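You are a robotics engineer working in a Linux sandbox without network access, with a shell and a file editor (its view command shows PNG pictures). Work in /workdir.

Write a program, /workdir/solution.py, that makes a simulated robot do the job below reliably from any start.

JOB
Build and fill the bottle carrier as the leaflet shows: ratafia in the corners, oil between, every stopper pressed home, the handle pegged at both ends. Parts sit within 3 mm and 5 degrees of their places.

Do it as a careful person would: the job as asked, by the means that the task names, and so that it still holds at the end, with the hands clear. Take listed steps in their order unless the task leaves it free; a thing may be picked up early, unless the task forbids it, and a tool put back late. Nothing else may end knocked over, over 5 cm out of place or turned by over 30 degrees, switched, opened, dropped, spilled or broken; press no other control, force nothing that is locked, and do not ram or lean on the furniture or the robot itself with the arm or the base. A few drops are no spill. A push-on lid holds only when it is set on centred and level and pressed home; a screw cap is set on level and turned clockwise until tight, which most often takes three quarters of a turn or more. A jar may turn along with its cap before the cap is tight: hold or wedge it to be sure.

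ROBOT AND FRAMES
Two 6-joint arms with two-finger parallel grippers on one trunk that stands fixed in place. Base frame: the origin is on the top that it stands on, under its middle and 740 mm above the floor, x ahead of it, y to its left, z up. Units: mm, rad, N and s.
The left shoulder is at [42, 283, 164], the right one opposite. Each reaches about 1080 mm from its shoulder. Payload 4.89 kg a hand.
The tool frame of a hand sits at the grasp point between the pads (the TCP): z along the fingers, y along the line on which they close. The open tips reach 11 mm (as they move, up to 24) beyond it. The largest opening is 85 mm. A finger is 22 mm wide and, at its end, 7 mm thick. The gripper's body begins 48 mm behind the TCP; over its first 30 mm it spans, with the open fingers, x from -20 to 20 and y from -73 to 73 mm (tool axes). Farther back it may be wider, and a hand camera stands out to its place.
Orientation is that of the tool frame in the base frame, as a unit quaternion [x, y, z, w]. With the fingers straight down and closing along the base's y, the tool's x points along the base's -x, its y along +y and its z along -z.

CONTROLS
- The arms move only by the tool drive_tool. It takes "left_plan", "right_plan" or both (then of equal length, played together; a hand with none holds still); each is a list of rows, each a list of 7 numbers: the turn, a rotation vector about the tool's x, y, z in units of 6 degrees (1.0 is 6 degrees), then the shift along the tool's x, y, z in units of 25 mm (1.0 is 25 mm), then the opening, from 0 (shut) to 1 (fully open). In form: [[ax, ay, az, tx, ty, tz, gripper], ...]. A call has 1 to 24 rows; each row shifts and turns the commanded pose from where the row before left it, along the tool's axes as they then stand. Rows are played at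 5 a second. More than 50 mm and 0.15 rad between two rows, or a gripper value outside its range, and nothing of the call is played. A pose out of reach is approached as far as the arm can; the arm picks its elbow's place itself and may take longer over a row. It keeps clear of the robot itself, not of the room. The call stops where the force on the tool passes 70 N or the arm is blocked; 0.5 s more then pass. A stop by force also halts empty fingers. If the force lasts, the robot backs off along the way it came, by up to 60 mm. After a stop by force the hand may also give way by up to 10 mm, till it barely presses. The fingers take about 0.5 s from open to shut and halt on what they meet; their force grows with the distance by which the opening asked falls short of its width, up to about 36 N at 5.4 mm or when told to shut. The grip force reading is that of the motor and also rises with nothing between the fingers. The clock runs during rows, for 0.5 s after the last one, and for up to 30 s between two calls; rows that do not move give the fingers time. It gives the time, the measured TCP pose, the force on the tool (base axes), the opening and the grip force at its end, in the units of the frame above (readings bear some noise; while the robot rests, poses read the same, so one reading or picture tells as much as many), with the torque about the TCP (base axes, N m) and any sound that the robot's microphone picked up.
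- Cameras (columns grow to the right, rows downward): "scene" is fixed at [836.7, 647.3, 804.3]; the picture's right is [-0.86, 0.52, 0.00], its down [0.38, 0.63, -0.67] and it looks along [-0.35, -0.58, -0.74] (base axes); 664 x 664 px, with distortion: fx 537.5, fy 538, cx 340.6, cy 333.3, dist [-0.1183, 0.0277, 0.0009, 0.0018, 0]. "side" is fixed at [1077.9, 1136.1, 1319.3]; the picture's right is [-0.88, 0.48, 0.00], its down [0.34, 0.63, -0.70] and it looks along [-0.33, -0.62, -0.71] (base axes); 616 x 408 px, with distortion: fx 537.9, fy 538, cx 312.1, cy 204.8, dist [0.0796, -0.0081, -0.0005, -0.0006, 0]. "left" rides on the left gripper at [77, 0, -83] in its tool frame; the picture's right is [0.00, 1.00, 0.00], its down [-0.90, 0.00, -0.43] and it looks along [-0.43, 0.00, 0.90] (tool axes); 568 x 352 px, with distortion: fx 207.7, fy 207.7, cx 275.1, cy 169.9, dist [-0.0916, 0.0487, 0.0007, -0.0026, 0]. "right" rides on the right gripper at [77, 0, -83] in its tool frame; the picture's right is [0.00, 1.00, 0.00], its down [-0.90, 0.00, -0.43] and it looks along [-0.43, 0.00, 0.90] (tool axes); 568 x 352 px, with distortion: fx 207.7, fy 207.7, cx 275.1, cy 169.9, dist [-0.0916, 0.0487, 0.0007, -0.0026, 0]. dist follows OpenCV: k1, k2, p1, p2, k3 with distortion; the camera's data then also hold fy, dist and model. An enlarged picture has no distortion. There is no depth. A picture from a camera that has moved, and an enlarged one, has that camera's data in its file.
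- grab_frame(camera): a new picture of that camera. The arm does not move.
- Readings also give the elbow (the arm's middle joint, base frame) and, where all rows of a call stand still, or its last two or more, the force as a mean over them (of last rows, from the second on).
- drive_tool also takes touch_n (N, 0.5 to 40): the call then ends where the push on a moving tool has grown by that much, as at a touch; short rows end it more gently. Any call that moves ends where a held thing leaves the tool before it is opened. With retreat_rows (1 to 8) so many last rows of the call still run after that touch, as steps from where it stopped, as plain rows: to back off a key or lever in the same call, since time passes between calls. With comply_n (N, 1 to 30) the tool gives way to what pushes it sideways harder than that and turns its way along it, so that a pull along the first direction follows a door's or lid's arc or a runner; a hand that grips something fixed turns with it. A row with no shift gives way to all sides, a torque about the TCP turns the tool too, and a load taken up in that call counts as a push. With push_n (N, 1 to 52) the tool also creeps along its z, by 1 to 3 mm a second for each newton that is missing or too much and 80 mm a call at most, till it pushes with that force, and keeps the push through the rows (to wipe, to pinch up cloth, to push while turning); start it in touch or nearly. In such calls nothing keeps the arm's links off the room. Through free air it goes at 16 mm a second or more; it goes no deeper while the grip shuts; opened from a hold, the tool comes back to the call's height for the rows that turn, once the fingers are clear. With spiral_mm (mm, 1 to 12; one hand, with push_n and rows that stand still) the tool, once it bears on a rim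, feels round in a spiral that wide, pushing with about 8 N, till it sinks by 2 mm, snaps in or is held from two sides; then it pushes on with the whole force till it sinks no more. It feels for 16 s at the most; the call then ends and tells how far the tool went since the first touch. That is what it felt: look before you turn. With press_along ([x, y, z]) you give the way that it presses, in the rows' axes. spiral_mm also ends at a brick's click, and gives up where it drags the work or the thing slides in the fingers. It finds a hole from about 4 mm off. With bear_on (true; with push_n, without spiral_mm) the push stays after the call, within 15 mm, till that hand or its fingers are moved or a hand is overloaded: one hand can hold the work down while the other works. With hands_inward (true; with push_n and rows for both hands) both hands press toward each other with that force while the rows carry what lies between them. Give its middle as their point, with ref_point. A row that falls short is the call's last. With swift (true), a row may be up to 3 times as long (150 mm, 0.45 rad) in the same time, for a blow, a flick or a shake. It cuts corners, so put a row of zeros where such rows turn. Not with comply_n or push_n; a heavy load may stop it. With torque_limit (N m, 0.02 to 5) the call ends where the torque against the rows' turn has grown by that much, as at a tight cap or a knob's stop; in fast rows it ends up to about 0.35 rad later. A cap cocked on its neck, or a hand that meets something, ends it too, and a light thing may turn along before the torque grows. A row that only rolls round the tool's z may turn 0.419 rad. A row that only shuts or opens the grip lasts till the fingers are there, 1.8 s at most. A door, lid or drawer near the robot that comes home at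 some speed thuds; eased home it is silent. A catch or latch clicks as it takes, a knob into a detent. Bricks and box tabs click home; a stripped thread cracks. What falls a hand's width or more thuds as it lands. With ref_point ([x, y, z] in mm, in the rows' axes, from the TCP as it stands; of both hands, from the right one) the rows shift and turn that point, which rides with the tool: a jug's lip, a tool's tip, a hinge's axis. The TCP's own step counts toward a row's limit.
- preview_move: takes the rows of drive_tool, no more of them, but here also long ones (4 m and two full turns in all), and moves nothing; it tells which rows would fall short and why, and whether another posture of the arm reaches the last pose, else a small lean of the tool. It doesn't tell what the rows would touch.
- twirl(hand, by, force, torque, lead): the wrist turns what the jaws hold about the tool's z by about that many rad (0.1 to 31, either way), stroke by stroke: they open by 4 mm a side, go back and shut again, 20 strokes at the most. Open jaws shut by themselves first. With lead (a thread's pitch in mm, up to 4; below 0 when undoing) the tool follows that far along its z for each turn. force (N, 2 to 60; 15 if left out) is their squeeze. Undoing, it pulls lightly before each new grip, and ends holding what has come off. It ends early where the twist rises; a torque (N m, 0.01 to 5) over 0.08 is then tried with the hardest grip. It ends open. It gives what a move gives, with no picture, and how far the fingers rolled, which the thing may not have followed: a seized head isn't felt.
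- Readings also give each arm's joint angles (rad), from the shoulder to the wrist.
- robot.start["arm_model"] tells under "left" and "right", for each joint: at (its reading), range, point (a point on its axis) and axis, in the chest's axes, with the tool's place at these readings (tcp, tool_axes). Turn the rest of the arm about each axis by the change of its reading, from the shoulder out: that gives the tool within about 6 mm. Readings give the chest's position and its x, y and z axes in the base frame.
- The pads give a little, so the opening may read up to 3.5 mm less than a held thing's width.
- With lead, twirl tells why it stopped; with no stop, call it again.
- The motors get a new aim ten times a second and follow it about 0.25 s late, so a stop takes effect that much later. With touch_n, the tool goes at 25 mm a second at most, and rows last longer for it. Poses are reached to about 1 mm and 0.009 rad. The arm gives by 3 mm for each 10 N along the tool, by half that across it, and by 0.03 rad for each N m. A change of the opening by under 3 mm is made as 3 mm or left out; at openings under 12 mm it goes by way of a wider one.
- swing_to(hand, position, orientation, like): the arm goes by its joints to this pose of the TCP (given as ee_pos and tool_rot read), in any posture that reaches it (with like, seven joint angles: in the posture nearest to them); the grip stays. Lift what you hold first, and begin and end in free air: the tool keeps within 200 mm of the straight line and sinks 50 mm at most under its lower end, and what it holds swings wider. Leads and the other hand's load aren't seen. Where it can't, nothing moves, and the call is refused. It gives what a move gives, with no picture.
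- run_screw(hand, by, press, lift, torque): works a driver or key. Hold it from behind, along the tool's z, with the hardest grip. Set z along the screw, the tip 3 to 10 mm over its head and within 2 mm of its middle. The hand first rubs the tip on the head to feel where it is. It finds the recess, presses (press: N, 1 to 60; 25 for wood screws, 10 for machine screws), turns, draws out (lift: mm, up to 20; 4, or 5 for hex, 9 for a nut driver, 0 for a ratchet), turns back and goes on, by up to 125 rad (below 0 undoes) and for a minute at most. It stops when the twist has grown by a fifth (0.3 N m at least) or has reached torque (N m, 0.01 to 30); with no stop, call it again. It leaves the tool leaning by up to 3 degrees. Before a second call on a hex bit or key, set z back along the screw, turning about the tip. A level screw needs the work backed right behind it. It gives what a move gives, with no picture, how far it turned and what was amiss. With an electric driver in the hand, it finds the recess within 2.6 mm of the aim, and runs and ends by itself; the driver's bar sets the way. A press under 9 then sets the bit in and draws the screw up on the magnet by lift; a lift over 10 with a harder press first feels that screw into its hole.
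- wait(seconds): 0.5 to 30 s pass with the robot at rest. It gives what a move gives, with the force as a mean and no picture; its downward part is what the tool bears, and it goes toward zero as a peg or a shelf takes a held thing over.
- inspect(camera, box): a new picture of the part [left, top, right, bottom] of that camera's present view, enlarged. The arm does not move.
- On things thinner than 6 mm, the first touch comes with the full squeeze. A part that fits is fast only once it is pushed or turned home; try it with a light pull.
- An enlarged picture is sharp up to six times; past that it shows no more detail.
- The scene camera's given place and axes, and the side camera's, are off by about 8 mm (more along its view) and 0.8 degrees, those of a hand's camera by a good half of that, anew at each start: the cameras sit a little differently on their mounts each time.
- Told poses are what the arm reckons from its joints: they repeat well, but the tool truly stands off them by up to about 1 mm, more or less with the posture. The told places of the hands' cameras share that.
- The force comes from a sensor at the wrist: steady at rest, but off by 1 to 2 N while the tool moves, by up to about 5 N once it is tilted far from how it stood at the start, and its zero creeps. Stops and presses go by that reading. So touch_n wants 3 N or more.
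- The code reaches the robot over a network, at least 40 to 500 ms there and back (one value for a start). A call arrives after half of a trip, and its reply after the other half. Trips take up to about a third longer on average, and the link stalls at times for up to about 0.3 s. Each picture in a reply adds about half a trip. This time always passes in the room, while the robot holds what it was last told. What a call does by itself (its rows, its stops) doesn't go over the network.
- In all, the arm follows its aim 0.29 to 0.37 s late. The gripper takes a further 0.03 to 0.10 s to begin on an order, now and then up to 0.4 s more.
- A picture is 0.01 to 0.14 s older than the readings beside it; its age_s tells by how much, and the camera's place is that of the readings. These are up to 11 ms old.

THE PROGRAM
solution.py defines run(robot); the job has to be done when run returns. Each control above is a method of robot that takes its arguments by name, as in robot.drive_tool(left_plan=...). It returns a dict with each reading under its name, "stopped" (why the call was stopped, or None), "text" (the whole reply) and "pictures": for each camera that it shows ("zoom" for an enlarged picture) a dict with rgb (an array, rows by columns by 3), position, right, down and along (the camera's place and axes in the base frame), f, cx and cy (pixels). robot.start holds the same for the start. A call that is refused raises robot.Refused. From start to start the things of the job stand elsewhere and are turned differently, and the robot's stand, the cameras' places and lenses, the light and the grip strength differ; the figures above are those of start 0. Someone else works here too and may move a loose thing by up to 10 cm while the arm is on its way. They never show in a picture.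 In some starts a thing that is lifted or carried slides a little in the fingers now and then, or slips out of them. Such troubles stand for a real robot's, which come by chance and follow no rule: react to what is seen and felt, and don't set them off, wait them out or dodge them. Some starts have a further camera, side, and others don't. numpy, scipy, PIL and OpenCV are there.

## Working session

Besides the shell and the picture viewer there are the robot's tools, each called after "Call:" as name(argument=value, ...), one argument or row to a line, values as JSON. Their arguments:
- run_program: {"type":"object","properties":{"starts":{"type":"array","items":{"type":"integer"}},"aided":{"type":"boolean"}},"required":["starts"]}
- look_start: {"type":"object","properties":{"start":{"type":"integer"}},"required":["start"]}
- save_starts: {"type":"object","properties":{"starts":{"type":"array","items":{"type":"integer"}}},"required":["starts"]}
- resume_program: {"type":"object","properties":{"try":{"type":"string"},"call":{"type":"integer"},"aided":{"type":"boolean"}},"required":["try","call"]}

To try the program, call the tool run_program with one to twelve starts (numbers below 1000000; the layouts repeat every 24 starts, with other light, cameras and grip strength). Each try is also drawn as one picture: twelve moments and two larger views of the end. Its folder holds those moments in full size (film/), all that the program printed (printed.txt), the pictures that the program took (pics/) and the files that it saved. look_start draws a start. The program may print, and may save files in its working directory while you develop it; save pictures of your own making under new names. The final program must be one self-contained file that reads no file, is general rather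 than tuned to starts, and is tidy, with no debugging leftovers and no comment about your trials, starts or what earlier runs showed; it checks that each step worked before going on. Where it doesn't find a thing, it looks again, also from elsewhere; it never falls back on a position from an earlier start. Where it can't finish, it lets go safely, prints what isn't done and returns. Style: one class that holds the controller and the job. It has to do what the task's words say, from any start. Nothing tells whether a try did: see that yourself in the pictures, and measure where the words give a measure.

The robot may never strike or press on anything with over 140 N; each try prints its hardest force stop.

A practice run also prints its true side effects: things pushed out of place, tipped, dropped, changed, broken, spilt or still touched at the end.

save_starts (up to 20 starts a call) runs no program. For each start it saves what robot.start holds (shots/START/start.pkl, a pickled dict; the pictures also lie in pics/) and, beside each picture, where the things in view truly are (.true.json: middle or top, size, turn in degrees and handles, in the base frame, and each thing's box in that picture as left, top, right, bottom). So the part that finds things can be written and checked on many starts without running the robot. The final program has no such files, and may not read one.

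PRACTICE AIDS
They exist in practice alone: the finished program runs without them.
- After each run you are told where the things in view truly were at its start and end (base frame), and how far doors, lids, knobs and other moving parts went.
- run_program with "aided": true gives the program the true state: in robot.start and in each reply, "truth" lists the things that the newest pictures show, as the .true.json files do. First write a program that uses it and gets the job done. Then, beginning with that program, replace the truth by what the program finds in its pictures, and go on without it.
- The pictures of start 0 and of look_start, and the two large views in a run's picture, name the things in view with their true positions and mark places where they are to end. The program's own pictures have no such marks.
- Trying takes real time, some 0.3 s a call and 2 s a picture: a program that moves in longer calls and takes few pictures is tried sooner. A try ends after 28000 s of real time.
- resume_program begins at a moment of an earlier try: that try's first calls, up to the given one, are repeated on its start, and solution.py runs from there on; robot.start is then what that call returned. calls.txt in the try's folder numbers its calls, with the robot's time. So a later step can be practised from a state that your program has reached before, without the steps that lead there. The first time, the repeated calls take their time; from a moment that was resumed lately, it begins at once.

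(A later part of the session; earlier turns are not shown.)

```bash
cd /workdir && cat dev/p1_*.py dev/p2_*.py
```

```text
"""Builds and fills the bottle carrier: dividers, bottles, stoppers, handle, pegs.

Lengths are in mm, angles in rad, forces in N. A pose is a 4 x 4 matrix.
"""
import heapq
from itertools import islice
from types import SimpleNamespace as Bag

import cv2
import numpy as np
from scipy import ndimage, optimize
from scipy.spatial.transform import Rotation

X, Y, Z = np.eye(3)
DEG = np.pi / 180
HANDS = ("left", "right")


# ---------------------------------------------------------------- poses

def shift(x=0.0, y=0.0, z=0.0):
    pose = np.eye(4)
    pose[:3, 3] = x, y, z
    return pose


def turn(rotvec):
    pose = np.eye(4)
    pose[:3, :3] = cv2.Rodrigues(np.asarray(rotvec, float))[0]
    return pose


def nudge(step):
    """The pose of a step [shift, rotation vector]."""
    return shift(*step[:3]) @ turn(step[3:])


def step_of(pose):
    return np.r_[pose[:3, 3], Rotation.from_matrix(pose[:3, :3]).as_rotvec()]


def inv(pose):
    back = np.eye(4)
    back[:3, :3] = pose[:3, :3].T
    back[:3, 3] = -pose[:3, :3].T @ pose[:3, 3]
    return back


def apply(pose, points):
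    return np.asarray(points, float) @ pose[:3, :3].T + pose[:3, 3]


def flat(x, y, yaw=0.0, z=0.0):
    return shift(x, y, z) @ turn(Z * yaw)


def yaw_of(pose):
    return np.arctan2(pose[1, 0], pose[0, 0])


def tilt_of(pose):
    return np.arccos(np.clip(abs(pose[2, 2]), 0, 1))


def askew(pose):
    return pose[2, 2] < np.cos(8 * DEG)


def wrap(angle, period=2 * np.pi):
    return (angle + period / 2) % period - period / 2


def unit(v):
    return v / np.maximum(np.linalg.norm(v, axis=-1, keepdims=True), 1e-9)


def apart(a, b):
    """The distance of two poses, seen from above."""
    return np.linalg.norm(a[:2, 3] - b[:2, 3])


def unlike(a, b):
    """How much two poses differ, a turn counting as the way of a point 100 mm out."""
    step = step_of(inv(a) @ b)
    return np.linalg.norm(step[:3]) + 100 * np.linalg.norm(step[3:])


def hand_pose(point, heading=0.0, lean=0.0):
    """Fingers down at point, the camera facing the heading; lean swings the fingers that way."""
    return flat(point[0], point[1], heading, point[2]) @ turn(Y * (np.pi - lean))


def heading_of(tool):
    return np.arctan2(-tool[0, 1], tool[1, 1])


CAMERA = shift(77, 0, -83) @ turn(Y * -25.5 * DEG) @ turn(Z * np.pi / 2)


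def camera_pose(picture):
    axes = np.array([picture[k] for k in ("right", "down", "along")], float).T
    u, _, vt = np.linalg.svd(axes)
    pose = shift(*picture["position"])
    pose[:3, :3] = u @ vt
    return pose


# ---------------------------------------------------------------- solids

def block(x0, x1, y0, y1, z0, z1):
    """A box: the pose of its middle, its half sizes, and that it is not round."""
    lo, hi = np.array([x0, y0, z0], float), np.array([x1, y1, z1], float)
    return shift(*(lo + hi) / 2), abs(hi - lo) / 2, False


def drum(radius, z0, z1):
    return block(-radius, radius, -radius, radius, z0, z1)[:2] + (True,)


def placed(pose, blocks):
    return [(pose @ frame, half, is_round) for frame, half, is_round in blocks]


def pack(blocks):
    """Blocks as arrays of their axes, middles, half sizes and roundness."""
    frames, halves, is_round = (np.array(column) for column in zip(*blocks))
    return frames[:, :3, :3], frames[:, :3, 3], halves, is_round


def distances(packed, points):
    """The signed distance from each packed block to each point."""
    axes, middles, halves, is_round = packed
    local = abs((points[None] - middles[:, None]) @ axes)
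    local[is_round, :, :2] = np.linalg.norm(local[is_round, :, :2], axis=2, keepdims=True) * [1, 0]
    out = local - halves[:, None]
    return np.linalg.norm(np.maximum(out, 0), axis=2) + np.minimum(out.max(axis=2), 0)


def distance_to(blocks, points):
    return distances(pack(blocks), points).min(axis=0)


def gap(some, others):
    """The least distance between two sets of spheres, each given as middles and radii."""
    return (np.linalg.norm(some[0][:, None] - others[0], axis=2) - some[1][:, None] - others[1]).min()


def hidden(eye, points, blocks):
    """Which of the points lie behind a block."""
    if not blocks or not len(points):
        return np.zeros(len(points), bool)
    axes, middles, halves, is_round = pack(blocks)
    origin = (eye - middles)[:, None] @ axes
    way = unit(points - eye)[None] @ axes
    way[abs(way) < 1e-9] = 1e-9
    a, b = (-halves[:, None] - origin) / way, (halves[:, None] - origin) / way
    enter, leave = np.minimum(a, b), np.maximum(a, b)
    o, w = origin[is_round, :, :2], way[is_round, :, :2]
    nearest = -(o * w).sum(2) / (w * w).sum(2)
    room = halves[is_round, :1] ** 2 - ((o + w * nearest[..., None]) ** 2).sum(2)
    chord = np.sqrt(np.maximum(room, 0) / (w * w).sum(2))
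    enter[is_round, :, :2], leave[is_round, :, :2] = (nearest - chord)[..., None], (nearest + chord)[..., None]
    enter, leave = enter.max(axis=2), leave.min(axis=2)
    return ((leave > enter + 0.5) & (leave > 5) & (enter < np.linalg.norm(points - eye, axis=1) - 2)).any(axis=0)


def skin(blocks, pitch):
    """Points all over the blocks' surfaces."""
    points = []
    for frame, half, is_round in blocks:
        ticks = [np.linspace(-1, 1, int(2 * h / pitch) + 2) for h in half]
        grid = np.stack(np.meshgrid(*ticks), -1).reshape(-1, 3)
        grid = grid[abs(grid).max(axis=1) > 0.999]
        if is_round:
            grid[:, :2] = unit(grid[:, :2]) * abs(grid[:, :2]).max(axis=1, keepdims=True)
        points.append(apply(frame, grid * half))
    return np.vstack(points)


# ---------------------------------------------------------------- edges
# An edge sample is a row: point, direction, the normals of its two faces, and
# whether it shows also where both faces are seen.

def ridge(a, b, normal1, normal2, pitch, sharp=True):
    a, b = np.asarray(a, float), np.asarray(b, float)
    count = max(1, round(np.linalg.norm(b - a) / pitch))
    points = a + (b - a) * ((np.arange(count) + 0.5) / count)[:, None]
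    return np.c_[points, np.tile(np.r_[unit(b - a), normal1, normal2, sharp], (count, 1))]


def edges_of(blocks, pitch):
    """The outer edges of blocks that are joined to one body."""
    rows = []
    for frame, half, _ in blocks:
        for along, first, second in ((X, Z, Y), (Y, Z, X), (Z, X, Y)):
            for n1, n2 in ((first * i, second * j) for i in (1, -1) for j in (1, -1)):
                middle = frame[:3, 3] + (n1 + n2) * half
                n1, n2 = (n2, n1) if n1[2] < 0 else (n1, n2)
                rows.append(ridge(middle - along * half, middle + along * half, n1, n2, pitch, n1[2] > 0))
    rows = np.vstack(rows)
    aside = (rows[:, 6:9] - rows[:, 9:12]) * 0.3
    return rows[(distance_to(blocks, rows[:, :3] + aside) > 0) & (distance_to(blocks, rows[:, :3] - aside) > 0)]


def lathe(profile, pitch, sharp=(), facets=48):
    """The edges of a profile [(radius, z), ...], listed from below, that is turned about z."""
    profile = np.array(profile, float)
    slopes = unit(np.diff(profile, axis=0))
    normals = np.c_[slopes[:, 1], np.zeros(len(slopes)), -slopes[:, 0]]
    points = np.c_[profile[:, 0], np.zeros(len(profile)), profile[:, 1]]
    half = turn(Z * np.pi / facets)[:3, :3]
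    rows = [ridge(points[i], points[i + 1], half @ n, half.T @ n, pitch, False)
            for i, n in enumerate(normals) if abs(n[2]) < 0.6]
    rows += [np.r_[points[i], Y, normals[i], normals[i - 1], i in sharp][None] for i in range(1, len(normals))]
    return np.vstack([moved(turn(Z * 2 * np.pi * k / facets), np.vstack(rows)) for k in range(facets)])


def ring(radius, facets=48):
    """The edge of a hole in a face that looks along z."""
    row = np.r_[X * radius, Y, Z, -X, True][None]
    return np.vstack([moved(turn(Z * 2 * np.pi * k / facets), row) for k in range(facets)])


def moved(pose, edges):
    turned = (edges[:, :12].reshape(-1, 4, 3) @ pose[:3, :3].T).reshape(-1, 12)
    return np.c_[turned[:, :3] + pose[:3, 3], turned[:, 3:], edges[:, 12]]


# ---------------------------------------------------------------- the parts
# Each part's origin is under its middle; a peg's is in the middle of its head.

SIDES = (1, -1)
RIM, FLOOR, CELL = 58.0, 6.0, 53.0
SOCKET_FACE, SOCKET_FLOOR, HOLE_HEIGHT = 99.7, 12.0, 36.0
BOTTLE_HEIGHT, CORK_HEIGHT, SHANK = 125.0, 29.0, 14.0
HANDLE_HEIGHT, BAR_HEIGHT, BAR_RADIUS = 175.0, 163.0, 9.0
PIN_TIP = 30.0
UPRIGHT, ALONG_X = np.eye(4), turn(Y * np.pi / 2)

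BRIGHT = (1.0, 0.0, 0.0)
REDDER = (0.7, -1.0, 0.0)


def shape(blocks, edges, tone=None):
    """Tone is the mix of red, green and blue in which the part stands out from what is behind it."""
    return Bag(blocks=blocks, edges=edges, tone=tone, skin=skin(blocks, 12))


def boxy(blocks, pitch, tone=None):
    return shape(blocks, edges_of(blocks, pitch), tone)


def carrier_shape():
    blocks = [block(-85, 85, -58.5, 58.5, 0, FLOOR)]
    for s in SIDES:
        blocks += [block(-85, 85, s * 50.5, s * 58.5, 0, RIM), block(s * 77, s * 85, -50.5, 50.5, 0, RIM),
                   block(s * 93.6, s * SOCKET_FACE, -18.4, 18.4, 0, RIM)]
        blocks += [block(s * 85, s * 93.6, t * 11.4, t * 18.4, 0, RIM) for t in SIDES]
    edges = edges_of(blocks, 2.5)
    return shape(blocks, edges[edges[:, 2] > 10], BRIGHT)


def divider_shape(half_length, slots, slots_up):
    cuts = [-half_length] + [x + s * 2.9 for x in slots for s in (-1, 1)] + [half_length]
    whole, cut = ((0, 25), (25, 50)) if slots_up else ((25, 50), (0, 25))
    blocks = [block(-half_length, half_length, -2.5, 2.5, *whole)]
    return boxy(blocks + [block(a, b, -2.5, 2.5, *cut) for a, b in zip(cuts[::2], cuts[1::2])], 1.5)


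def bottle_shape():
    profile = [(0, 0), (20, 0), (22.1, 2.5), (21.9, 70), (20.6, 78), (16.5, 87), (12.2, 94), (11, 99),
               (11, 117), (12.5, 118.5), (12.5, 124.3), (11.8, 125), (0, 125)]
    edges = np.vstack([lathe(profile, 3), moved(shift(z=123.9), ring(8.35))])
    return shape([drum(22, 0, 74), drum(18, 74, 90), drum(12.5, 90, BOTTLE_HEIGHT)], edges)


def cork_shape():
    profile = [(0, 0), (7.4, 0), (8.3, 4), (8.3, SHANK), (13.5, SHANK), (13.5, 27.5), (12.05, CORK_HEIGHT), (0, CORK_HEIGHT)]
    return shape([drum(8.3, 0, SHANK), drum(13.5, SHANK, 27.5)], lathe(profile, 2, sharp=(5, 6)))


def handle_shape():
    legs = [block(s * 85.3, s * 93.3, -11, 11, 0, HANDLE_HEIGHT) for s in SIDES]
    bar = shift(z=BAR_HEIGHT) @ ALONG_X
    edges = np.vstack([edges_of(legs, 2.5), moved(bar, lathe([(BAR_RADIUS, -83), (BAR_RADIUS, 83)], 4))])
    return shape(legs + placed(bar, [drum(BAR_RADIUS, -85.3, 85.3)]), edges)


def peg_shape():
    """The head is a cube with bevelled edges; the pin points along x."""
    rows = [moved(ALONG_X, lathe([(3.5, 9.5), (3.5, PIN_TIP - 3), (2, PIN_TIP), (0, PIN_TIP)], 1, facets=32))]
    faces = [s * axis for axis in (X, Y, Z) for s in SIDES]
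    for face, next_face in ((a, b) for a in faces for b in faces if a @ b == 0):
        middle, along = face * 9 + next_face * 7.5, np.cross(face, next_face) * 7.5
        rows.append(ridge(middle - along, middle + along, face, unit(face + next_face), 1, False))
    return shape([block(-9, 9, -9, 9, -9, 9)] + placed(ALONG_X, [drum(3.5, 9, PIN_TIP)]), np.vstack(rows))


SHEET_SLOPE = turn(Y * -30 * DEG)


def leaflet_blocks(trim=0):
    """The sheet, trimmed by that much at its sides and top, its prop and its base."""
    prop = placed(shift(x=-178) @ turn(Y * 17.4 * DEG), [block(-1, 1, -120, 120, 0, 200)])
    return placed(SHEET_SLOPE, [block(-6, 0, trim - 210, 210 - trim, 0, 302 - trim)]) + prop + [block(-200, -5, -210, 210, 0, 8)]


def leaflet_shape():
    """The origin is in the middle of the sheet's foot; it faces along x."""
    return shape(leaflet_blocks(), moved(SHEET_SLOPE, edges_of([block(-6, 0, -210, 210, 0, 302)], 5)), BRIGHT)


SHAPES = {
    "carrier": carrier_shape(),
    "long divider": divider_shape(76.6, (-CELL / 2, CELL / 2), True),
    "short divider": divider_shape(50.1, (0,), False),
    "bottle": bottle_shape(),
    "cork": cork_shape(),
    "handle": handle_shape(),
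    "peg": peg_shape(),
    "leaflet": leaflet_shape(),
    "rack": boxy([block(-46, 46, -23, 23, 0, 12), block(-41, 41, -10, 10, 12, 24)], 3),
    "tray": boxy([block(-24, 24, -24, 24, 0, 18)], 3),
    "stand": boxy([block(-105, 105, -32, 32, 0, 12)] + [block(s * 79, s * 100, -17, 17, 12, 30) for s in SIDES], 3),
}


MOUTH = Bag(blocks=[], tone=None, edges=np.vstack([moved(shift(z=BOTTLE_HEIGHT - 0.9), ring(8.4)),
                                                   moved(shift(z=BOTTLE_HEIGHT), ring(12.1))]))

# A peg's hole, about the place of the peg.
HOLE = Bag(blocks=[], tone=None, edges=moved(shift(x=9) @ inv(ALONG_X), ring(3.85)))


def seats():
    """The places in the carrier, in the leaflet's order."""
    cells = [(x, y) for x in (0, CELL, -CELL) for y in (CELL / 2, -CELL / 2)]
    places = [("long divider", flat(0, 0, 0, FLOOR))]
    places += [("short divider", flat(s * CELL / 2, 0, np.pi / 2, FLOOR)) for s in SIDES]
    places += [("bottle", flat(x, y, 0, FLOOR)) for x, y in cells]
    places += [("cork", flat(x, y, 0, FLOOR + BOTTLE_HEIGHT - SHANK)) for x, y in cells]
    places += [("handle", flat(0, 0, 0, SOCKET_FLOOR))]
    places += [("peg", flat(s * (SOCKET_FACE + 9), 0, np.pi * (s > 0), HOLE_HEIGHT)) for s in SIDES]
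    return [Bag(kind=kind, pose=pose, oil=kind == "bottle" and pose[0, 3] == 0, part=None, pressed=False)
            for kind, pose in places]


def handling(grasps, hover, lookout, entry, turns, loose, held):
    """How a part is taken and put.

    hover: the height of the last look before it is taken; lookout and entry: where it is held, off its
    place, for a look at the carrier and before it goes in; turns: in how many turns about z it fits
    there; loose and held: how far (mm, degrees) it may be from where it is expected, on the table and
    in the fingers.
    """
    scale = np.array([1, 1, 1, DEG, DEG, DEG])
    return Bag(grasps=grasps, hover=hover, lookout=lookout, entry=entry, loose=loose * scale, held=held * scale,
               turns=[turn(Z * 2 * np.pi * k / turns) for k in range(turns)])


def pinches(points, headings, thick, opening, leans=(0,), rolls=(0,), depth=0.0, floor=-np.inf, flaw=0.0, lying=UPRIGHT,
            roofed=False):
    """Grasps that put the tips of the shut fingers that deep beyond one of the points; angles in degrees.

    Leaning fingers are raised until their lower corners are above the floor. The flaw counts against a grasp.
    All is given for the part at the pose lying. Roofed fingers have some of the upright part above them.
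    """
    return [Bag(pose=inv(lying) @ hand_pose((x, y, max(z, floor + 11 * abs(np.sin(lean * DEG)))), heading * DEG)
                @ turn(X * roll * DEG) @ turn(Y * -lean * DEG) @ shift(z=depth - tip_reach(thick)),
                thick=thick, opening=opening, flaw=flaw, roofed=roofed)
            for x, y, z in points for roll in rolls for lean in leans for heading in headings]


# ---------------------------------------------------------------- the robot

POST = [drum(54, 0, 50), drum(32, 50, 100), block(-115, 64, -30, 30, 82, 118)] + placed(
    shift(z=110) @ turn(Y * -15 * DEG), [block(-32, 32, -32, 32, 0, 700)])


def walls(table_front, window_behind):
    """The window wall with its sill and the side wall. The robot has the window in its back, or across the table."""
    blocks = [block(-500, -218, -900, 900, 0, 1200), block(-300, -117, -900, 900, 0, 300),
              block(-300, -107, -900, 900, 245, 305), block(-400, 900, -1100, -860, 0, 1200)]
    return placed(shift(np.clip(table_front - 703, -48, 0)) if window_behind else flat(618, 0, np.pi), blocks)


def tip_reach(width):
    """How far the fingertips stand beyond the TCP."""
    return 24.3 - 57.15 + np.sqrt(57.15 ** 2 - (width / 2 - 6.5) ** 2)


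def hand_blocks(width):
    h, t = width / 2, tip_reach(width)
    blocks = [block(-20, 20, -min(78, 63 + width / 5), min(78, 63 + width / 5), -97, min(-48, t - 72)),
              drum(38, -142, -97), block(-57, -30, -25, 25, -126, -80)]
    for s in SIDES:
        blocks += [block(-11, 11, s * h, s * (h + 7), t - 38, t),
                   block(-12.5, 12.5, s * (h + 7), s * (h + 12.5), t - 40, t - 7),
                   block(-15, 15, s * h, s * (h + 34), t - 56, t - 39),
                   block(-19.5, 19.5, s * h * 0.6, s * min(78, h + 44), t - 72, t - 56)]
    return blocks


CAMERA_BODY = [block(38, 98, -19, 19, -126, -81)]


def pad_shape():
    """The edges of the open pads, as their hand's camera sees them."""
    rows = []
    for s in SIDES:
        inner, outer = s * 42.75, s * 49.45
        rows += [ridge((x, y, -22), (x, y, 6), n1, n2, 0.8)
                 for x, y, n1, n2 in ((-11, inner, -s * Y, -X), (11, inner, -s * Y, X), (11, outer, X, s * Y))]
        rows += [ridge((11, s * 43.8, z), (11, s * 47.6, z), X, Z * np.sign(z), 0.25) for z in (7.95, -26.4)]
        rows.append(ridge((-7, inner, 11.1), (7, inner, 11.1), -s * Y, Z, 0.4))
    return Bag(blocks=[], edges=np.vstack(rows), tone=None)


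PADS = pad_shape()


def arm_spheres(model):
    """Spheres round an arm's links at the model's joint readings: link, middle and radius."""
    p, axis = np.array(model["point"], float), np.array(model["axis"], float)
    aside, tool_z = unit(p[1] - p[0]), np.array(model["tool_axes"][2], float)
    elbow, wrist = p[3] + aside * 131, p[6] - tool_z * 100
    up = unit(elbow - p[1])
    bulge, heel = p[1] + aside * 22 + up * 53, p[1] - up * 43 + np.cross(axis[1], up) * 41
    links = [(0, p[0] - Z * 120, p[0] + Z * 20, 66), (0, p[0], p[1] + aside * 20, 62), (1, bulge, bulge, 65),
             (1, heel - aside * 29, heel + aside * 29, 25), (1, p[1], elbow, 53),
             (3, elbow + aside * 10, p[3], 58), (3, p[3], p[4], 65), (4, p[4] - aside * 20, p[5], 48),
             (4, p[5] - unit(wrist - p[5]) * 20, wrist, 48), (5, wrist - tool_z * 20, p[6], 44)]
    rows = [np.r_[link, a + (b - a) * t, radius] for link, a, b, radius in links
            for t in np.linspace(0, 1, int(np.linalg.norm(b - a) / 30) + 2)]
    return np.array(rows)


HAND_SPHERES = np.array([[0, 0, -110, 48], [70, 0, -100, 36], [0, 45, -65, 38], [0, -45, -65, 38],
                         [0, 30, -10, 32], [0, -30, -10, 32]], float)


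def link_poses(arm, angles):
    """How each link has moved from where the model has it."""
    poses, pose = [], np.eye(4)
    for point, axis, angle in zip(arm.points, arm.axes, angles - arm.at):
        joint = turn(axis * angle)
        joint[:3, 3] = point - joint[:3, :3] @ point
        pose = pose @ joint
        poses.append(pose)
    return np.array(poses)


def follow(arm, angles, goal, unwind=False):
    """The joint angles near the given ones that put the tool at the goal, or None."""
    for _ in range(30 if unwind else 8):
        poses = link_poses(arm, angles)
        tool = poses[-1] @ arm.tool
        error = np.r_[goal[:3, 3] - tool[:3, 3], 200 * cv2.Rodrigues(goal[:3, :3] @ tool[:3, :3].T)[0].ravel()]
        if np.linalg.norm(error) < 1.0:
            angles = np.r_[angles[:-1], wrap(angles[-1])] if unwind else angles
            inside = (angles >= arm.range[:, 0] + 0.05) & (angles <= arm.range[:, 1] - 0.05)
            return angles if np.all(inside | ~arm.axes.any(axis=1)) else None
        axes = (poses[:, :3, :3] @ arm.axes[..., None])[..., 0]
        points = (poses[:, :3, :3] @ arm.points[..., None])[..., 0] + poses[:, :3, 3]
        slope = np.c_[np.cross(axes, tool[:3, 3] - points), 200 * axes].T
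        step = slope.T @ np.linalg.solve(slope @ slope.T + 25 * np.eye(6), error)
        angles = angles + step / max(1.0, abs(step[:-1]).max() / 0.4)
    return None


def line(start, goal, pace=45.0, swing=0.13, laps=0, ease=False):
    """Poses on the straight way to the goal, one for each row; laps picks the way round."""
    spin = wrap(heading_of(goal) - heading_of(start)) + 2 * np.pi * laps
    rest = step_of(inv(start) @ turn(Z * -spin) @ goal)[3:]
    way = goal[:3, 3] - start[:3, 3]
    count = max(1, int(np.ceil(max(np.linalg.norm(way) / pace, (abs(spin) + np.linalg.norm(rest)) / swing))))
    speeds = np.r_[0.25, 0.6, np.ones(count - 1), 0.5, 0.15] if ease else np.ones(count)
    poses = []
    for t in np.cumsum(speeds) / speeds.sum():
        pose = turn(Z * spin * t) @ start @ turn(rest * t)
        pose[:3, 3] = start[:3, 3] + way * t
        poses.append(pose)
    return poses


def board_pinches(places, flaw=0.0):
    return (pinches([(x, 0, 27) for x in places], BOTH_WAYS, 5, 22, flaw=flaw)
            + pinches([(x, 0, 33) for x in places], BOTH_WAYS, 5, 22, (15, -15, 28, -28, 40, -40), flaw=flaw))


BOTH_WAYS = (0, 180)
HANDLING = {
    "carrier": handling(pinches([(0, s * 54.5, 36) for s in SIDES], BOTH_WAYS, 8, 26), 150, None, None, 1,
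                        (8, 8, 0, 0, 0, 4), (6, 2, 6, 3, 3, 2)),
    "long divider": handling(board_pinches([0]) + board_pinches((49, -49), 25), 90, Z * 74, Z * 74, 2,
                             (8, 8, 0, 2, 0, 5), (9, 0.7, 9, 0, 8, 0.7)),
    "short divider": handling(board_pinches((24, -24)), 70, Z * 74, Z * 74, 2,
                              (8, 8, 0, 2, 0, 5), (9, 0.7, 9, 0, 8, 0.7)),
    "bottle": handling(pinches([(0, 0, 121)], range(0, 360, 30), 25, 42, (0, 22, -25, -45), depth=21), 70, Z * 143, Z * 143, 12,
                       (8, 8, 0, 0, 0, 0), (6, 0.7, 8, 1, 6, 0)),
    "cork": handling(pinches([(0, 0, 16.5)], range(0, 360, 20), 27, 38, (0, 22, -22, -40), floor=14), 70, Z * 50, Z * 50, 12,
                     (8, 8, 0, 0, 0, 0), (5, 0.7, 4, 0, 6, 0)),
    "handle": handling(pinches([(0, 0, BAR_HEIGHT)], BOTH_WAYS, 18, 50, (0, 18, -18, 33, -33), (0, 22, -22, 42, -42), 15), 90,
                       Z * 150, Z * 68, 2, (12, 12, 0, 7, 0, 5), (9, 0.7, 6, 6, 5, 1)),
    "peg": handling(pinches([(-4, 0, -3)], [0], 18, 32, [24]), 60, X * -50 + Z * 130, X * -36, 1,
                    (8, 8, 0, 0, 0, 25), (0, 0.7, 5, 0, 10, 2)),
}


def fallen_board_pinches(place):
    """Across a divider that lies flat, or on the faces of one that stands on its head."""
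    flat_ways = [shift(0, s * 25, 2.5) @ turn(X * s * np.pi / 2) for s in SIDES]
    across = [grasp for lying in flat_ways for grasp in
              pinches([(0, 0, 0)], BOTH_WAYS, 50, 64, (32, -32, -45, -56), floor=0.3, lying=lying)]
    return across + pinches([(s * place, 0, 18) for s in SIDES], BOTH_WAYS, 5, 22, (135, -135))


def shifting(grasps, *rests):
    """Grasps that serve to move a part, though not to put it in, and the ways in which it may be laid down."""
    return Bag(grasps=grasps, rests=rests)


def leg_pinches(*leans):
    """On a leg of a handle that lies flat; leans are taken from its upright."""
    return pinches([(s * 89.3, 0, z) for s in SIDES for z in (112, 82, 52)], (90, 270), 8, 22, np.outer(leans, SIDES).ravel(),
                   depth=3, flaw=30, roofed=True)


SHIFTING = {
    "long divider": shifting(fallen_board_pinches(49), ALONG_X, inv(ALONG_X)),
    "short divider": shifting(fallen_board_pinches(24), ALONG_X, inv(ALONG_X)),
    "bottle": shifting(HANDLING["bottle"].grasps + pinches([(0, 0, 56)], [0], 44, 62, (-45, -33, -57, -85), depth=10, flaw=20)
                       + pinches([(0, 0, 56)], [180], 44, 62, (45, 33, 85), depth=10, flaw=20), UPRIGHT, inv(ALONG_X)),
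    "cork": shifting(pinches([(0, 0, 21.5)], range(0, 360, 60), 27, 38, (55, -55, 90, -90, 148, -148), depth=1),
                     UPRIGHT, ALONG_X, inv(ALONG_X)),
    "handle": shifting(HANDLING["handle"].grasps + leg_pinches(36, 46, 57), UPRIGHT),
    "peg": shifting(pinches([(0, 0, -3)], BOTH_WAYS, 18, 32, (0, 20, -20, 35, -35, -50), floor=-7.5)
                    + pinches([(10.5, 0, -4)], (90, 270), 39, 51, (0, 20, -20, 33, -33, -45), floor=-7.5), UPRIGHT),
}


def way_out(part, tool):
    """The direction in which the fingers leave a part at that pose: up, but between the pads if it lies askew."""
    return unit(Z - tool[:3, 1] * tool[2, 1]) if askew(part) else Z


def way_off(part, grasp):
    """The way on which the fingers leave a part that they have set down at that pose."""
    return (part @ grasp.pose)[:3, 2] * -45 if grasp.roofed else Z * LIFT
```

```bash
cd /workdir && cat dev/p3_*.py dev/p4_*.py
```

```text
# ---------------------------------------------------------------- fitting shapes to pictures

def make_view(picture, pose, blockers=()):
    """An undistorted picture with its camera's pose and the blocks that hide parts of it."""
    return Bag(rgb=picture["rgb"], pose=pose, f=picture["f"], centre=np.array([picture["cx"], picture["cy"]]),
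               blockers=list(blockers), slopes={})


def project(view, points):
    local = (points - view.pose[:3, 3]) @ view.pose[:3, :3]
    return view.centre + view.f * local[..., :2] / np.maximum(local[..., 2:], 1.0)


def in_picture(view, pixels, border=3):
    height, width = view.rgb.shape[:2]
    return ((pixels >= border) & (pixels < [width - 1 - border, height - 1 - border])).all(axis=-1)


def sample(image, pixels):
    where = pixels.astype(np.float32).reshape(-1, pixels.shape[-2], 2)
    values = cv2.remap(image, where, None, cv2.INTER_LINEAR, borderMode=cv2.BORDER_REPLICATE)
    return values.reshape(pixels.shape[:-1] + image.shape[2:])


def contrast(view, pixels, normals, blur, tone):
    """How strong an edge with each normal is at its pixels, relative to the brightness there."""
    key = round(blur, 1)
    if key not in view.slopes:
        smooth = cv2.GaussianBlur(view.rgb.astype(np.float32), (0, 0), key)
        level = cv2.GaussianBlur(smooth.mean(axis=2), (0, 0), 2 * key + 2)[..., None] + 20
        view.slopes[key] = [cv2.Scharr(smooth, -1, *d) * (key + 0.7) / (13 * level) for d in ((1, 0), (0, 1))]
    across = sum(sample(image, pixels) * normals[..., k:k + 1] for k, image in enumerate(view.slopes[key]))
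    return np.linalg.norm(across, axis=-1) / 1.5 if tone is None else np.maximum(-across @ tone, 0)


def outline(part, pose, view, blockers=()):
    """The edge samples of a part that a view shows: points on the part, and outward normals in the picture."""
    eye = apply(inv(pose), view.pose[:3, 3])
    edges = part.edges
    rays = unit(eye - edges[:, :3])
    front1, front2 = (edges[:, 6:9] * rays).sum(1) > 0, (edges[:, 9:12] * rays).sum(1) > 0
    crease = front1 & front2
    keep = ((front1 != front2) | (crease & (edges[:, 12] > 0))) & (abs((edges[:, 3:6] * rays).sum(1)) < 0.97)
    keep &= in_picture(view, project(view, apply(pose, edges[:, :3])), 5)
    edges, crease = edges[keep], crease[keep]
    outward = edges[:, 9:12] + edges[:, 6:9] * np.where(crease, -1, 1)[:, None]
    points = apply(pose, edges[:, :3])
    seen = ~hidden(eye, edges[:, :3] + 0.7 * (edges[:, 6:9] + edges[:, 9:12]), part.blocks)
    seen &= ~hidden(view.pose[:3, 3], points, view.blockers + list(blockers))
    pixels = project(view, points)
    along = unit(project(view, points + edges[:, 3:6] @ pose[:3, :3].T * 0.1) - pixels)
    normals = np.c_[-along[:, 1], along[:, 0]]
    side = ((project(view, points + outward @ pose[:3, :3].T * 0.1) - pixels) * normals).sum(1)
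    return edges[seen, :3], (normals * np.where(side < 0, -1, 1)[:, None])[seen]


def match(part, pose, view, reach, blockers=()):
    """The picture's edge next to each visible sample, within reach (pixels)."""
    points, normals = outline(part, pose, view, blockers)
    if not len(points):
        return Bag(points=points, normals=normals, pixels=normals, found=np.zeros(0, bool), offset=np.zeros(0))
    pixels = project(view, apply(pose, points))
    steps = np.arange(-np.ceil(reach) - 1, np.ceil(reach) + 1.1, 0.5)
    spots = pixels[:, None] + normals[:, None] * steps[:, None]
    along = np.c_[-normals[:, 1], normals[:, 0]][:, None] * 1.5
    profile = sum(contrast(view, spots + along * k, normals[:, None], 0.8, part.tone) for k in (-1, 0, 1)) / 3
    inner = profile[:, 1:-1]
    peaks = (inner >= profile[:, :-2]) & (inner > profile[:, 2:])
    best = (np.sqrt(inner) * peaks * np.exp(-(steps[1:-1] / reach) ** 2)).argmax(axis=1)
    before, top, after = (profile[np.arange(len(best)), best + k] for k in range(3))
    offset = steps[best + 1] + 0.25 * np.clip((before - after) / np.minimum(before - 2 * top + after, -1e-9), -1, 1)
    found = (top > 0.06) & (top >= before) & (top >= after)
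    return Bag(points=points, normals=normals, pixels=pixels + normals * offset[:, None], found=found, offset=offset)


def misfit(view, pose, matches):
    return ((matches.pixels - project(view, apply(pose, matches.points))) * matches.normals).sum(1)[matches.found]


def scale_of(view, pose, part):
    """Pixels for each mm at the part."""
    return view.f / np.linalg.norm(apply(pose, part.edges[:, :3].mean(axis=0)) - view.pose[:3, 3])


def reframed(part, pose):
    """A part as it is at a pose, for a fit in other axes than its own."""
    return Bag(blocks=placed(pose, part.blocks), edges=moved(pose, part.edges), tone=part.tone)


def sweep(part, pose, views, span, pivot, blockers, budget):
    """The pose on a grid of +-span round the given one whose edges agree best with the views."""
    arms = part.edges[:, :3] - pivot
    travel = span * np.r_[1, 1, 1, [np.linalg.norm(np.cross(axis, arms), axis=1).max() for axis in (X, Y, Z)]]
    pitch = 0.7
    while np.prod(2 * np.round(travel / pitch) + 1) > budget:
        pitch *= 1.1
    ticks = [np.linspace(-s, s, 2 * n + 1) if n else [0] for s, n in zip(span, np.round(travel / pitch).astype(int))]
    steps = np.stack(np.meshgrid(*ticks), -1).reshape(-1, 6)
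    turns = Rotation.from_rotvec(steps[:, 3:]).as_matrix()
    score = np.zeros(len(steps))
    for view in views:
        points, normals = outline(part, pose, view, blockers)
        if len(points) > 5:
            every = len(points) // 160 + 1
            tried = (points[::every] - pivot) @ turns.transpose(0, 2, 1) + steps[:, None, :3] + pivot
            blur = np.clip(0.45 * pitch * scale_of(view, pose, part), 0.8, 8)
            strength = contrast(view, project(view, apply(pose, tried)), normals[::every], blur, part.tone)
            score += np.tanh(strength / 0.2).sum(axis=1) * np.sqrt(every)
    score *= 1 - 0.04 * ((steps / np.maximum(span, 1e-9)) ** 2).max(axis=1)
    return pose @ shift(*pivot) @ nudge(steps[score.argmax()]) @ shift(*-pivot), pitch


def fit(part, guess, views, span, pivot=(0, 0, 0), blockers=(), budget=2500):
    """The part's pose within about +-span (shift, turn about the pivot, in its own axes) of the guess.

    Also gives the share of its edges that the pictures bear out, their count and the pose's covariance.
    """
    span, pivot = np.asarray(span, float), np.asarray(pivot, float)
    pose, pitch = sweep(part, guess, views, span, pivot, blockers, budget)
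    free = span > 0
    prior = np.diag(1 / span[free] ** 2)
    about = lambda step: shift(*pivot) @ nudge(step) @ shift(*-pivot)
    for reach in (max(1.5 * pitch, 1.5), max(0.7 * pitch, 0.9), 0.6, 0.4):
        scales = [scale_of(view, pose, part) for view in views]
        sets = [match(part, pose, view, max(1.8, reach * s), blockers) for view, s in zip(views, scales)]
        width = np.concatenate([np.full(m.found.sum(), max(0.6, 0.35 * reach * s)) for m, s in zip(sets, scales)])
        errors = lambda at: np.concatenate([misfit(view, at, m) for view, m in zip(views, sets)])
        error = errors(pose)
        slope = np.array([(error - errors(pose @ about(d * 1e-3))) * 1e3 for d in np.eye(6)[free]]).T
        step, drift = np.zeros(6), step_of(shift(*-pivot) @ inv(guess) @ pose @ shift(*pivot))[free]
        for _ in range(6):
            weight = 0.25 / (1 + ((error - slope @ step[free]) / width) ** 2) ** 2
            normal = slope.T @ (slope * weight[:, None]) + prior
            step[free] = np.linalg.solve(normal, slope.T @ (weight * error) - prior @ drift)
        pose = pose @ about(step)
    close = abs(errors(pose)) < 2 * width
    covariance = np.zeros((6, 6))
    covariance[np.ix_(free, free)] = np.linalg.inv(normal)
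    return Bag(pose=pose, share=close.sum() / max(1, sum(len(m.points) for m in sets)), count=close.sum(),
               covariance=covariance)


def calibrate(mount, pad_views, views, carrier):
    """The camera's pose on its hand that best explains its pictures of the pads and of the carrier."""
    part, scale = SHAPES["carrier"], np.array([1, 1, 1, 0.01, 0.01, 0.01])
    fits = [fit(part, carrier, [view], [12, 12, 0, 0, 0, 4 * DEG]) for view in views]
    sights = [(view, f.pose) for view, f in zip(views, fits) if f.count > 100 and f.share > 0.5]
    for reach in (5, 3, 3):
        pads = [(view, match(PADS, view.tool, view, reach)) for view in pad_views]
        rims = [(view, match(part, pose, view, 2)) for view, pose in sights]

        def errors(step):
            for view in pad_views + views:
                view.pose = view.tool @ mount @ nudge(step[:6] * scale)
            at = carrier @ flat(step[6], step[7], step[8] / 100)
            return np.concatenate([misfit(view, view.tool, m) / 2 for view, m in pads]
                                  + [misfit(view, at, m) for view, m in rims] + [step / 20])

        step = optimize.least_squares(errors, np.zeros(9), loss="cauchy", f_scale=0.5).x
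        errors(step)
        mount, carrier = mount @ nudge(step[:6] * scale), carrier @ flat(step[6], step[7], step[8] / 100)
        sights = [(view, carrier) for view, _ in sights]
    return mount if len(sights) > 1 else None


# ---------------------------------------------------------------- searching the table

TABLE = np.array([[-60.0, -600.0], [740.0, 600.0]])


def level_grid(corners, z, pitch):
    return np.stack(np.meshgrid(*(np.arange(a, b, pitch) for a, b in corners.T), [z], indexing="ij"), -1)[:, :, 0]


def tints(view):
    """A picture's colours as log ratios to the bare table's, which is the greenest large area in it."""
    if not hasattr(view, "tints"):
        logs = np.log(view.rgb.astype(np.float32) + 8)
        pixels = project(view, level_grid(TABLE, 0, 8))
        colours = sample(logs, pixels)[in_picture(view, pixels)]
        warmth = colours[:, 0] - colours[:, 1]
        view.tints = logs - np.median(colours[abs(warmth - np.percentile(warmth, 20)) < 0.06], axis=0)
    return view.tints


def uncovered_tints(view, blocks=()):
    """A picture's tints, infinite where its blockers or the blocks stand."""
    image = tints(view).copy()
    for block in view.blockers + list(blocks):
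        corners = skin([block], 15 if block[2] else np.inf)
        if apply(inv(view.pose), corners)[:, 2].min() > 5:
            cv2.fillConvexPoly(image, cv2.convexHull(project(view, corners).astype(np.int32)), (np.inf,) * 3)
    return image


def colours_of(tint):
    """How light, how warm and how yellow tints are; those that are not known count as the table's."""
    red, green, blue = np.moveaxis(np.nan_to_num(tint, posinf=0), -1, 0)
    return Bag(light=red, warm=red - green, yellow=green - blue)


def colours_at(views, points):
    """The colours in which most of the views show a grid of points."""
    images, strips = [uncovered_tints(view) for view in views], []
    for strip in np.array_split(points, len(points) // 40 + 1):
        pixels = [project(view, strip) for view in views]
        layers = np.sort(np.stack([np.where(in_picture(view, at)[..., None], sample(image, at), np.inf)
                                   for view, image, at in zip(views, images, pixels)], -1))
        count = np.isfinite(layers).sum(axis=-1, keepdims=True)
        strips.append(sum(np.take_along_axis(layers, k, -1) for k in (np.maximum(count - 1, 0) // 2, count // 2)) / 2)
    return colours_of(np.vstack(strips)[..., 0])


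def ramp(value, low, high):
    return np.clip((value - low) / (high - low), 0, 1)


def pale_wood(c):
    return np.maximum(c.light + c.warm, -0.2) * ramp(c.yellow, 0.7, 0.45) * ramp(c.warm, 0.0, 0.25)


def brown(c):
    return 2.2 * np.clip(c.warm, 0, 0.42) * ramp(c.light, 0.7, 0.5) * ramp(c.yellow, 0.5, 0.3)


def paper(c):
    return ramp(c.light, 0.1, 0.6) * ramp(c.warm, 0.4, 0.3) * ramp(c.yellow, 0.4, 0.2)


def glass(c):
    return np.maximum(2.6 * np.maximum(c.warm, c.yellow / 2), paper(c))


def lightness(c):
    return np.clip(c.light, -2, 0.3) + 2


def dots(*corners, count=12):
    """Points along the path through the corners."""
    corners = np.array(corners, float)
    return np.vstack([np.linspace(a, b, count, endpoint=len(corners) == 2) for a, b in zip(corners, corners[1:])])


def outline_dots(x, y, count=8):
    return dots((x, y), (-x, y), (-x, -y), (x, -y), (x, y), count=count)


def arc(radius, start=0.0, length=2 * np.pi):
    angles = start + np.linspace(0, length, 10, endpoint=False)
    return radius * np.c_[np.cos(angles), np.sin(angles)]


def half_arcs(radius):
    return [arc(radius, k * np.pi / 2, np.pi) for k in range(4)]


def sign(colour, z, base, period, on, off, pitch=2.0):
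    """How a part whose origin is at height base shows at height z: spots with the colour, and spots without."""
    return Bag(colour=colour, z=z, base=base, period=period, on=on, off=off, pitch=pitch)


def bar_sign(z, base, half, gap):
    on = [dots((0, 0), (s * (half - 24), 0), count=6) for s in SIDES]
    on += [dots((s * (half - 22), 0), (s * (half - 3), 0), count=5) for s in SIDES]
    off = [dots((-half, s * gap), (half, s * gap)) for s in SIDES]
    off.append(np.vstack([dots((s * (half + 6), 0), (s * (half + 13), 0), count=3) for s in SIDES]))
    return sign(pale_wood, z, base, np.pi, on, off)


SIGNS = {
    "leaflet": sign(paper, 4, 0, 2 * np.pi, [dots((-7, 0), (-7, s * 202)) for s in SIDES],
                    [dots((7, -200), (7, 200), count=20)] + [dots((-5, s * 218), (-20, s * 232), count=4) for s in SIDES], 4),
    "carrier": sign(pale_wood, RIM, 0, np.pi, [outline_dots(81, 54.5)], [outline_dots(92, 65.5)]),
    "handle": bar_sign(176, 12, 92, 20),
    "long divider": bar_sign(60, 12, 76, 10),
    "short divider": bar_sign(60, 12, 50, 10),
    "cork": sign(pale_wood, 34, 6, 0, [arc(4), arc(10)], half_arcs(19)),
    "bottle": sign(lightness, BOTTLE_HEIGHT - 1, 0, 0, half_arcs(10.5), [arc(2), arc(5.5)], 1.5),
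    "peg": sign(brown, 12, 9, 2 * np.pi, [outline_dots(6, 6, 2), dots((11, 0), (25, 0), count=5)],
                [dots((15, 10), (30, 10), (38, 0), (30, -10), (15, -10), count=3),
                 dots((8, 16), (-16, 16), (-16, -16), (8, -16), count=4)], 1.5),
}


def table_top(views):
    """The outline of the table, as far as the views show it."""
    grid = level_grid(TABLE, 0, 6)
    colours = colours_at(views, grid)
    bare = (colours.warm < 0.08) & (abs(colours.yellow) < 0.12) & (abs(colours.light) < 0.6) & (colours.light != 0)
    return cv2.convexHull(grid[ndimage.binary_opening(bare, iterations=3)][:, :2].astype(np.float32))


def within(outline, point):
    """How far a point lies inside an outline."""
    return cv2.pointPolygonTest(outline, (float(point[0]), float(point[1])), True)


def spots(kind, views, corners, table, known, most):
    """The poses on the table, outside of the known blocks, at which the views look most like a part."""
    look = SIGNS[kind]
    grid = level_grid(corners, look.z, look.pitch)
    plan = look.colour(colours_at(views, grid)).astype(np.float32)
    on_table = cv2.fillConvexPoly(np.zeros(plan.shape, np.uint8), ((table - corners[0]) / look.pitch).astype(np.int32)[..., ::-1], 1)
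    anchors, stride = np.flatnonzero((plan > 0.3) & (on_table > 0)), (plan.shape[1], 1)
    reach = max(np.linalg.norm(region, axis=1).max() for region in look.on) / look.pitch
    rows = []
    for yaw in np.linspace(0, look.period, int(look.period * reach / 1.3) + 1, endpoint=False):
        regions = [np.round(region @ turn(Z * yaw)[:2, :2].T / look.pitch).astype(int) @ stride for region in look.on + look.off]
        middles, weakest, strongest = anchors - regions[0][0], np.full(len(anchors), np.inf), np.zeros(len(anchors))
        for k, region in enumerate(regions):
            mean = sum(plan.take(middles + offset, mode="clip") for offset in region) / len(region)
            weakest, strongest = (np.minimum(weakest, mean), strongest) if k < len(look.on) else (weakest, np.maximum(strongest, mean))
            keep = weakest - strongest > 0.3
            middles, weakest, strongest = middles[keep], weakest[keep], strongest[keep]
        rows.append(np.c_[grid.reshape(-1, 3).take(middles, axis=0, mode="clip")[:, :2], np.full(len(middles), yaw), weakest - strongest])
    rows, found = np.vstack(rows), []
    while len(rows) and len(found) < most:
        x, y, yaw, score = rows[rows[:, 3].argmax()]
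        rows = rows[np.hypot(rows[:, 0] - x, rows[:, 1] - y) > 24]
        if within(table, (x, y)) > 5 and distance_to(known, np.array([[x, y, z] for z in (4, 30, 60)])).min() > 5:
            found.append((flat(x, y, yaw, look.base), score))
    return found


def holds_oil(views, bottle):
    points = apply(bottle, level_grid(np.array([[-6, -6], [7, 7]]), 75, 3))
    return np.median(colours_at(views, points).yellow) > 0.5


def best_views(views, pose, most=5):
    """The views that show a place from nearest by."""
    point = pose[:3, 3] + Z * 40
    showing = [view for view in views if in_picture(view, project(view, point), 15)
               and not hidden(view.pose[:3, 3], point[None], view.blockers)[0]]
    return sorted(showing, key=lambda view: np.linalg.norm(view.pose[:3, 3] - point))[:most]


def find(kind, views, corners, table, known, most, least):
    """The poses of up to so many parts of a kind that have at least that merit, the likeliest first."""
    found = []
    for pose, score in spots(kind, views, corners, table, known, most + 3):
        seen_in = best_views(views, pose)
        if seen_in:
            spin = 4 * DEG * (SIGNS[kind].period > 0) * (1 + 2 * (kind == "peg"))
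            result = fit(SHAPES[kind], pose, seen_in, [6, 6, 0, 0, 0, spin], blockers=known, budget=600)
            found.append((score * (result.share * result.count / (result.count + 50 * result.share + 1)) ** 2, result.pose))
    return [pose for merit, pose in sorted(found, key=lambda item: -item[0])[:most] if merit > least]


# ---------------------------------------------------------------- searching for a part that has fallen

def evidence(kind, view, table, known):
    """A picture that is 1 where a part's colour shows, -1 on the bare table, and 0 off it or where known blocks stand."""
    tint = uncovered_tints(view, known)
    colours = colours_of(tint)
    shows = ramp((glass if kind == "bottle" else SIGNS[kind].colour)(colours), 0.45, 0.7)
    value = 1.15 * shows - 0.85 * ramp(colours.warm, 0.25, 0.12) * (1 - shows) - 0.15
    border = np.c_[dots(*table[:, 0], table[0, 0]), np.zeros(12 * len(table))]
    border = border[apply(inv(view.pose), border)[:, 2] > 50]
    top = cv2.fillConvexPoly(np.zeros(value.shape, np.uint8), cv2.convexHull(project(view, border).astype(np.int32)), 1)
    return np.pad((value * top * np.isfinite(tint[..., 0]))[1:-1, 1:-1], 1).astype(np.float32)


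def clouds(kind, views, table, known):
    """Sets of points above the table that the views agree to show in a part's colour, the largest first."""
    grid = np.array([level_grid(TABLE, z, 5) for z in np.arange(4, SHAPES[kind].skin[:, 2].max() + 35, 8)])
    votes, voters = np.zeros((2,) + grid.shape[:-1])
    for view in views:
        vote = sample(evidence(kind, view, table, known), project(view, grid))
        votes, voters = votes + vote, voters + abs(vote)
    labels, _ = ndimage.label((votes > 2.5) & (votes > 0.7 * voters), np.ones((3, 3, 3)))
    found = [grid[cells] for cells in ndimage.value_indices(labels, ignore_value=0).values()]
    found = [cloud for cloud in found if len(cloud) > 5 and within(table, cloud.mean(axis=0)) > 0]
    return sorted(found, key=len, reverse=True)


def surface(part, count, dice):
    """Points spread evenly over a part's surface, and their normals."""
    points = dice.uniform(part.skin.min(axis=0), part.skin.max(axis=0), (100 * count, 3))
    points = points[abs(distance_to(part.blocks, points) + 0.5) < 0.5][:count]
    slopes = [distance_to(part.blocks, points + step) - distance_to(part.blocks, points - step) for step in np.eye(3) / 10]
    return points, unit(np.stack(slopes, -1))


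def scatter(kind, points, cloud, count, dice):
    """Turns and places that put one of the points into the cloud; in most, the part rests square on the table or in a holder."""
    square = np.arange(count) % 4 > 0
    turns = Rotation.from_rotvec(Z * dice.uniform(0, 2 * np.pi, (count, 1))) * Rotation.create_group("O")[dice.integers(24, size=count)]
    turns = np.where(square[:, None, None], turns.as_matrix(), Rotation.from_quat(dice.normal(size=(count, 4))).as_matrix())
    turned = points @ turns.transpose(0, 2, 1)
    places = dice.choice(cloud, count) - turned[np.arange(count), dice.integers(len(points), size=count)]
    places[square, 2] = (dice.choice([0, SIGNS[kind].base], count) - turned[..., 2].min(axis=1))[square]
    return turns, places


def trace(kind, views, table, known, cloud):
    """The pose, anyhow about the cloud, in which a part fills its colour's patch in the views; as fit gives it."""
    part, dice = SHAPES[kind], np.random.default_rng(0)
    points, normals = surface(part, 150, dice)
    middle, size = (points.min(axis=0) + points.max(axis=0)) / 2, np.linalg.norm(points.std(axis=0))
    images = [evidence(kind, view, table, known) for view in views]
    gaps = [ndimage.distance_transform_edt(image < 0.4) * np.linalg.norm(view.pose[:3, 3] - cloud[0]) / view.f
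            for view, image in zip(views, images)]

    def filling(turns, places, reach):
        at = (points - middle) @ turns.transpose(0, 2, 1) + places[:, None]
        score = np.minimum(at[..., 2].min(axis=1) + 2, 0) / 50
        for view, image, away in zip(views, images, gaps):
            near = np.where(image == 0, 0.3, np.maximum(2 * np.exp(-away / reach) - 1, image)).astype(np.float32)
            facing = abs((unit(places - view.pose[:3, 3])[:, None] @ turns)[:, 0] @ normals.T)
            score += (facing * sample(near, project(view, at))).sum(axis=1) / facing.sum(axis=1) / len(views)
        return score

    turns, places = scatter(kind, points - middle, cloud, 1200, dice)
    for stride in np.geomspace(size / 3, 0.6, 30):
        steps = dice.normal(size=(len(turns), 8, 6)) * stride * np.linspace(0, 1, 8)[:, None]
        turns = Rotation.from_rotvec(steps[..., 3:].reshape(-1, 3) / size).as_matrix() @ turns.repeat(8, axis=0)
        places = (places[:, None] + steps[..., :3]).reshape(-1, 3)
        scores = filling(turns, places, 0.3 + stride).reshape(-1, 8)
        best = (8 * np.arange(len(scores)) + scores.argmax(axis=1))[np.argsort(-scores.max(axis=1))]
        ways = np.round(turns[best, :, 2]) @ [1, 3, 9]
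        better_alike = np.tril(ways[:, None] == ways).sum(axis=1)
        best = best[np.argsort(0.01 * better_alike - scores.ravel()[best])[:len(best) * 7 // 8]]
        turns, places = turns[best], places[best]

    def fitted(about_middle):
        result = fit(part, about_middle @ shift(*-middle), views, [2.5] * 3 + [3 / size] * 3, middle, known, 800)
        result.merit = result.share * filling(result.pose[None, :3, :3], apply(result.pose, middle)[None], 0.3)[0]
        return result

    guesses = [nudge(np.r_[place, rotvec]) for place, rotvec in zip(places, Rotation.from_matrix(turns).as_rotvec())]
    results = sorted(map(fitted, guesses), key=lambda result: -result.merit)[:2]
    results += [fitted(result.pose @ shift(*middle) @ turn(axis * np.pi)) for result in results for axis in (X, Y, Z)]
    best = max(results, key=lambda result: result.merit)
    best.pose = at_rest(kind, best.pose)
    return best


def at_rest(kind, pose):
    """A pose that looks the same: the best way up, and level with the table if it is nearly so."""
    axis, step = {"cork": (Z, 2), "bottle": (Z, 2), "peg": (X, 90)}.get(kind, (Z, 180))
    pose = max((pose @ turn(axis * spin * DEG) for spin in range(0, 360, step)), key=lambda at: at[2, 0] + at[2, 2])
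    points, up = SHAPES[kind].skin, pose[2, :3]
    middle, tilt = points.mean(axis=0), np.cross(np.round(up), up)
    level = pose @ shift(*middle) @ turn(tilt) @ shift(*-middle)
    height = apply(level, points)[:, 2].min()
    return shift(z=-height) @ level if abs(up).max() > np.cos(5 * DEG) and abs(height) < 3 else pose
```

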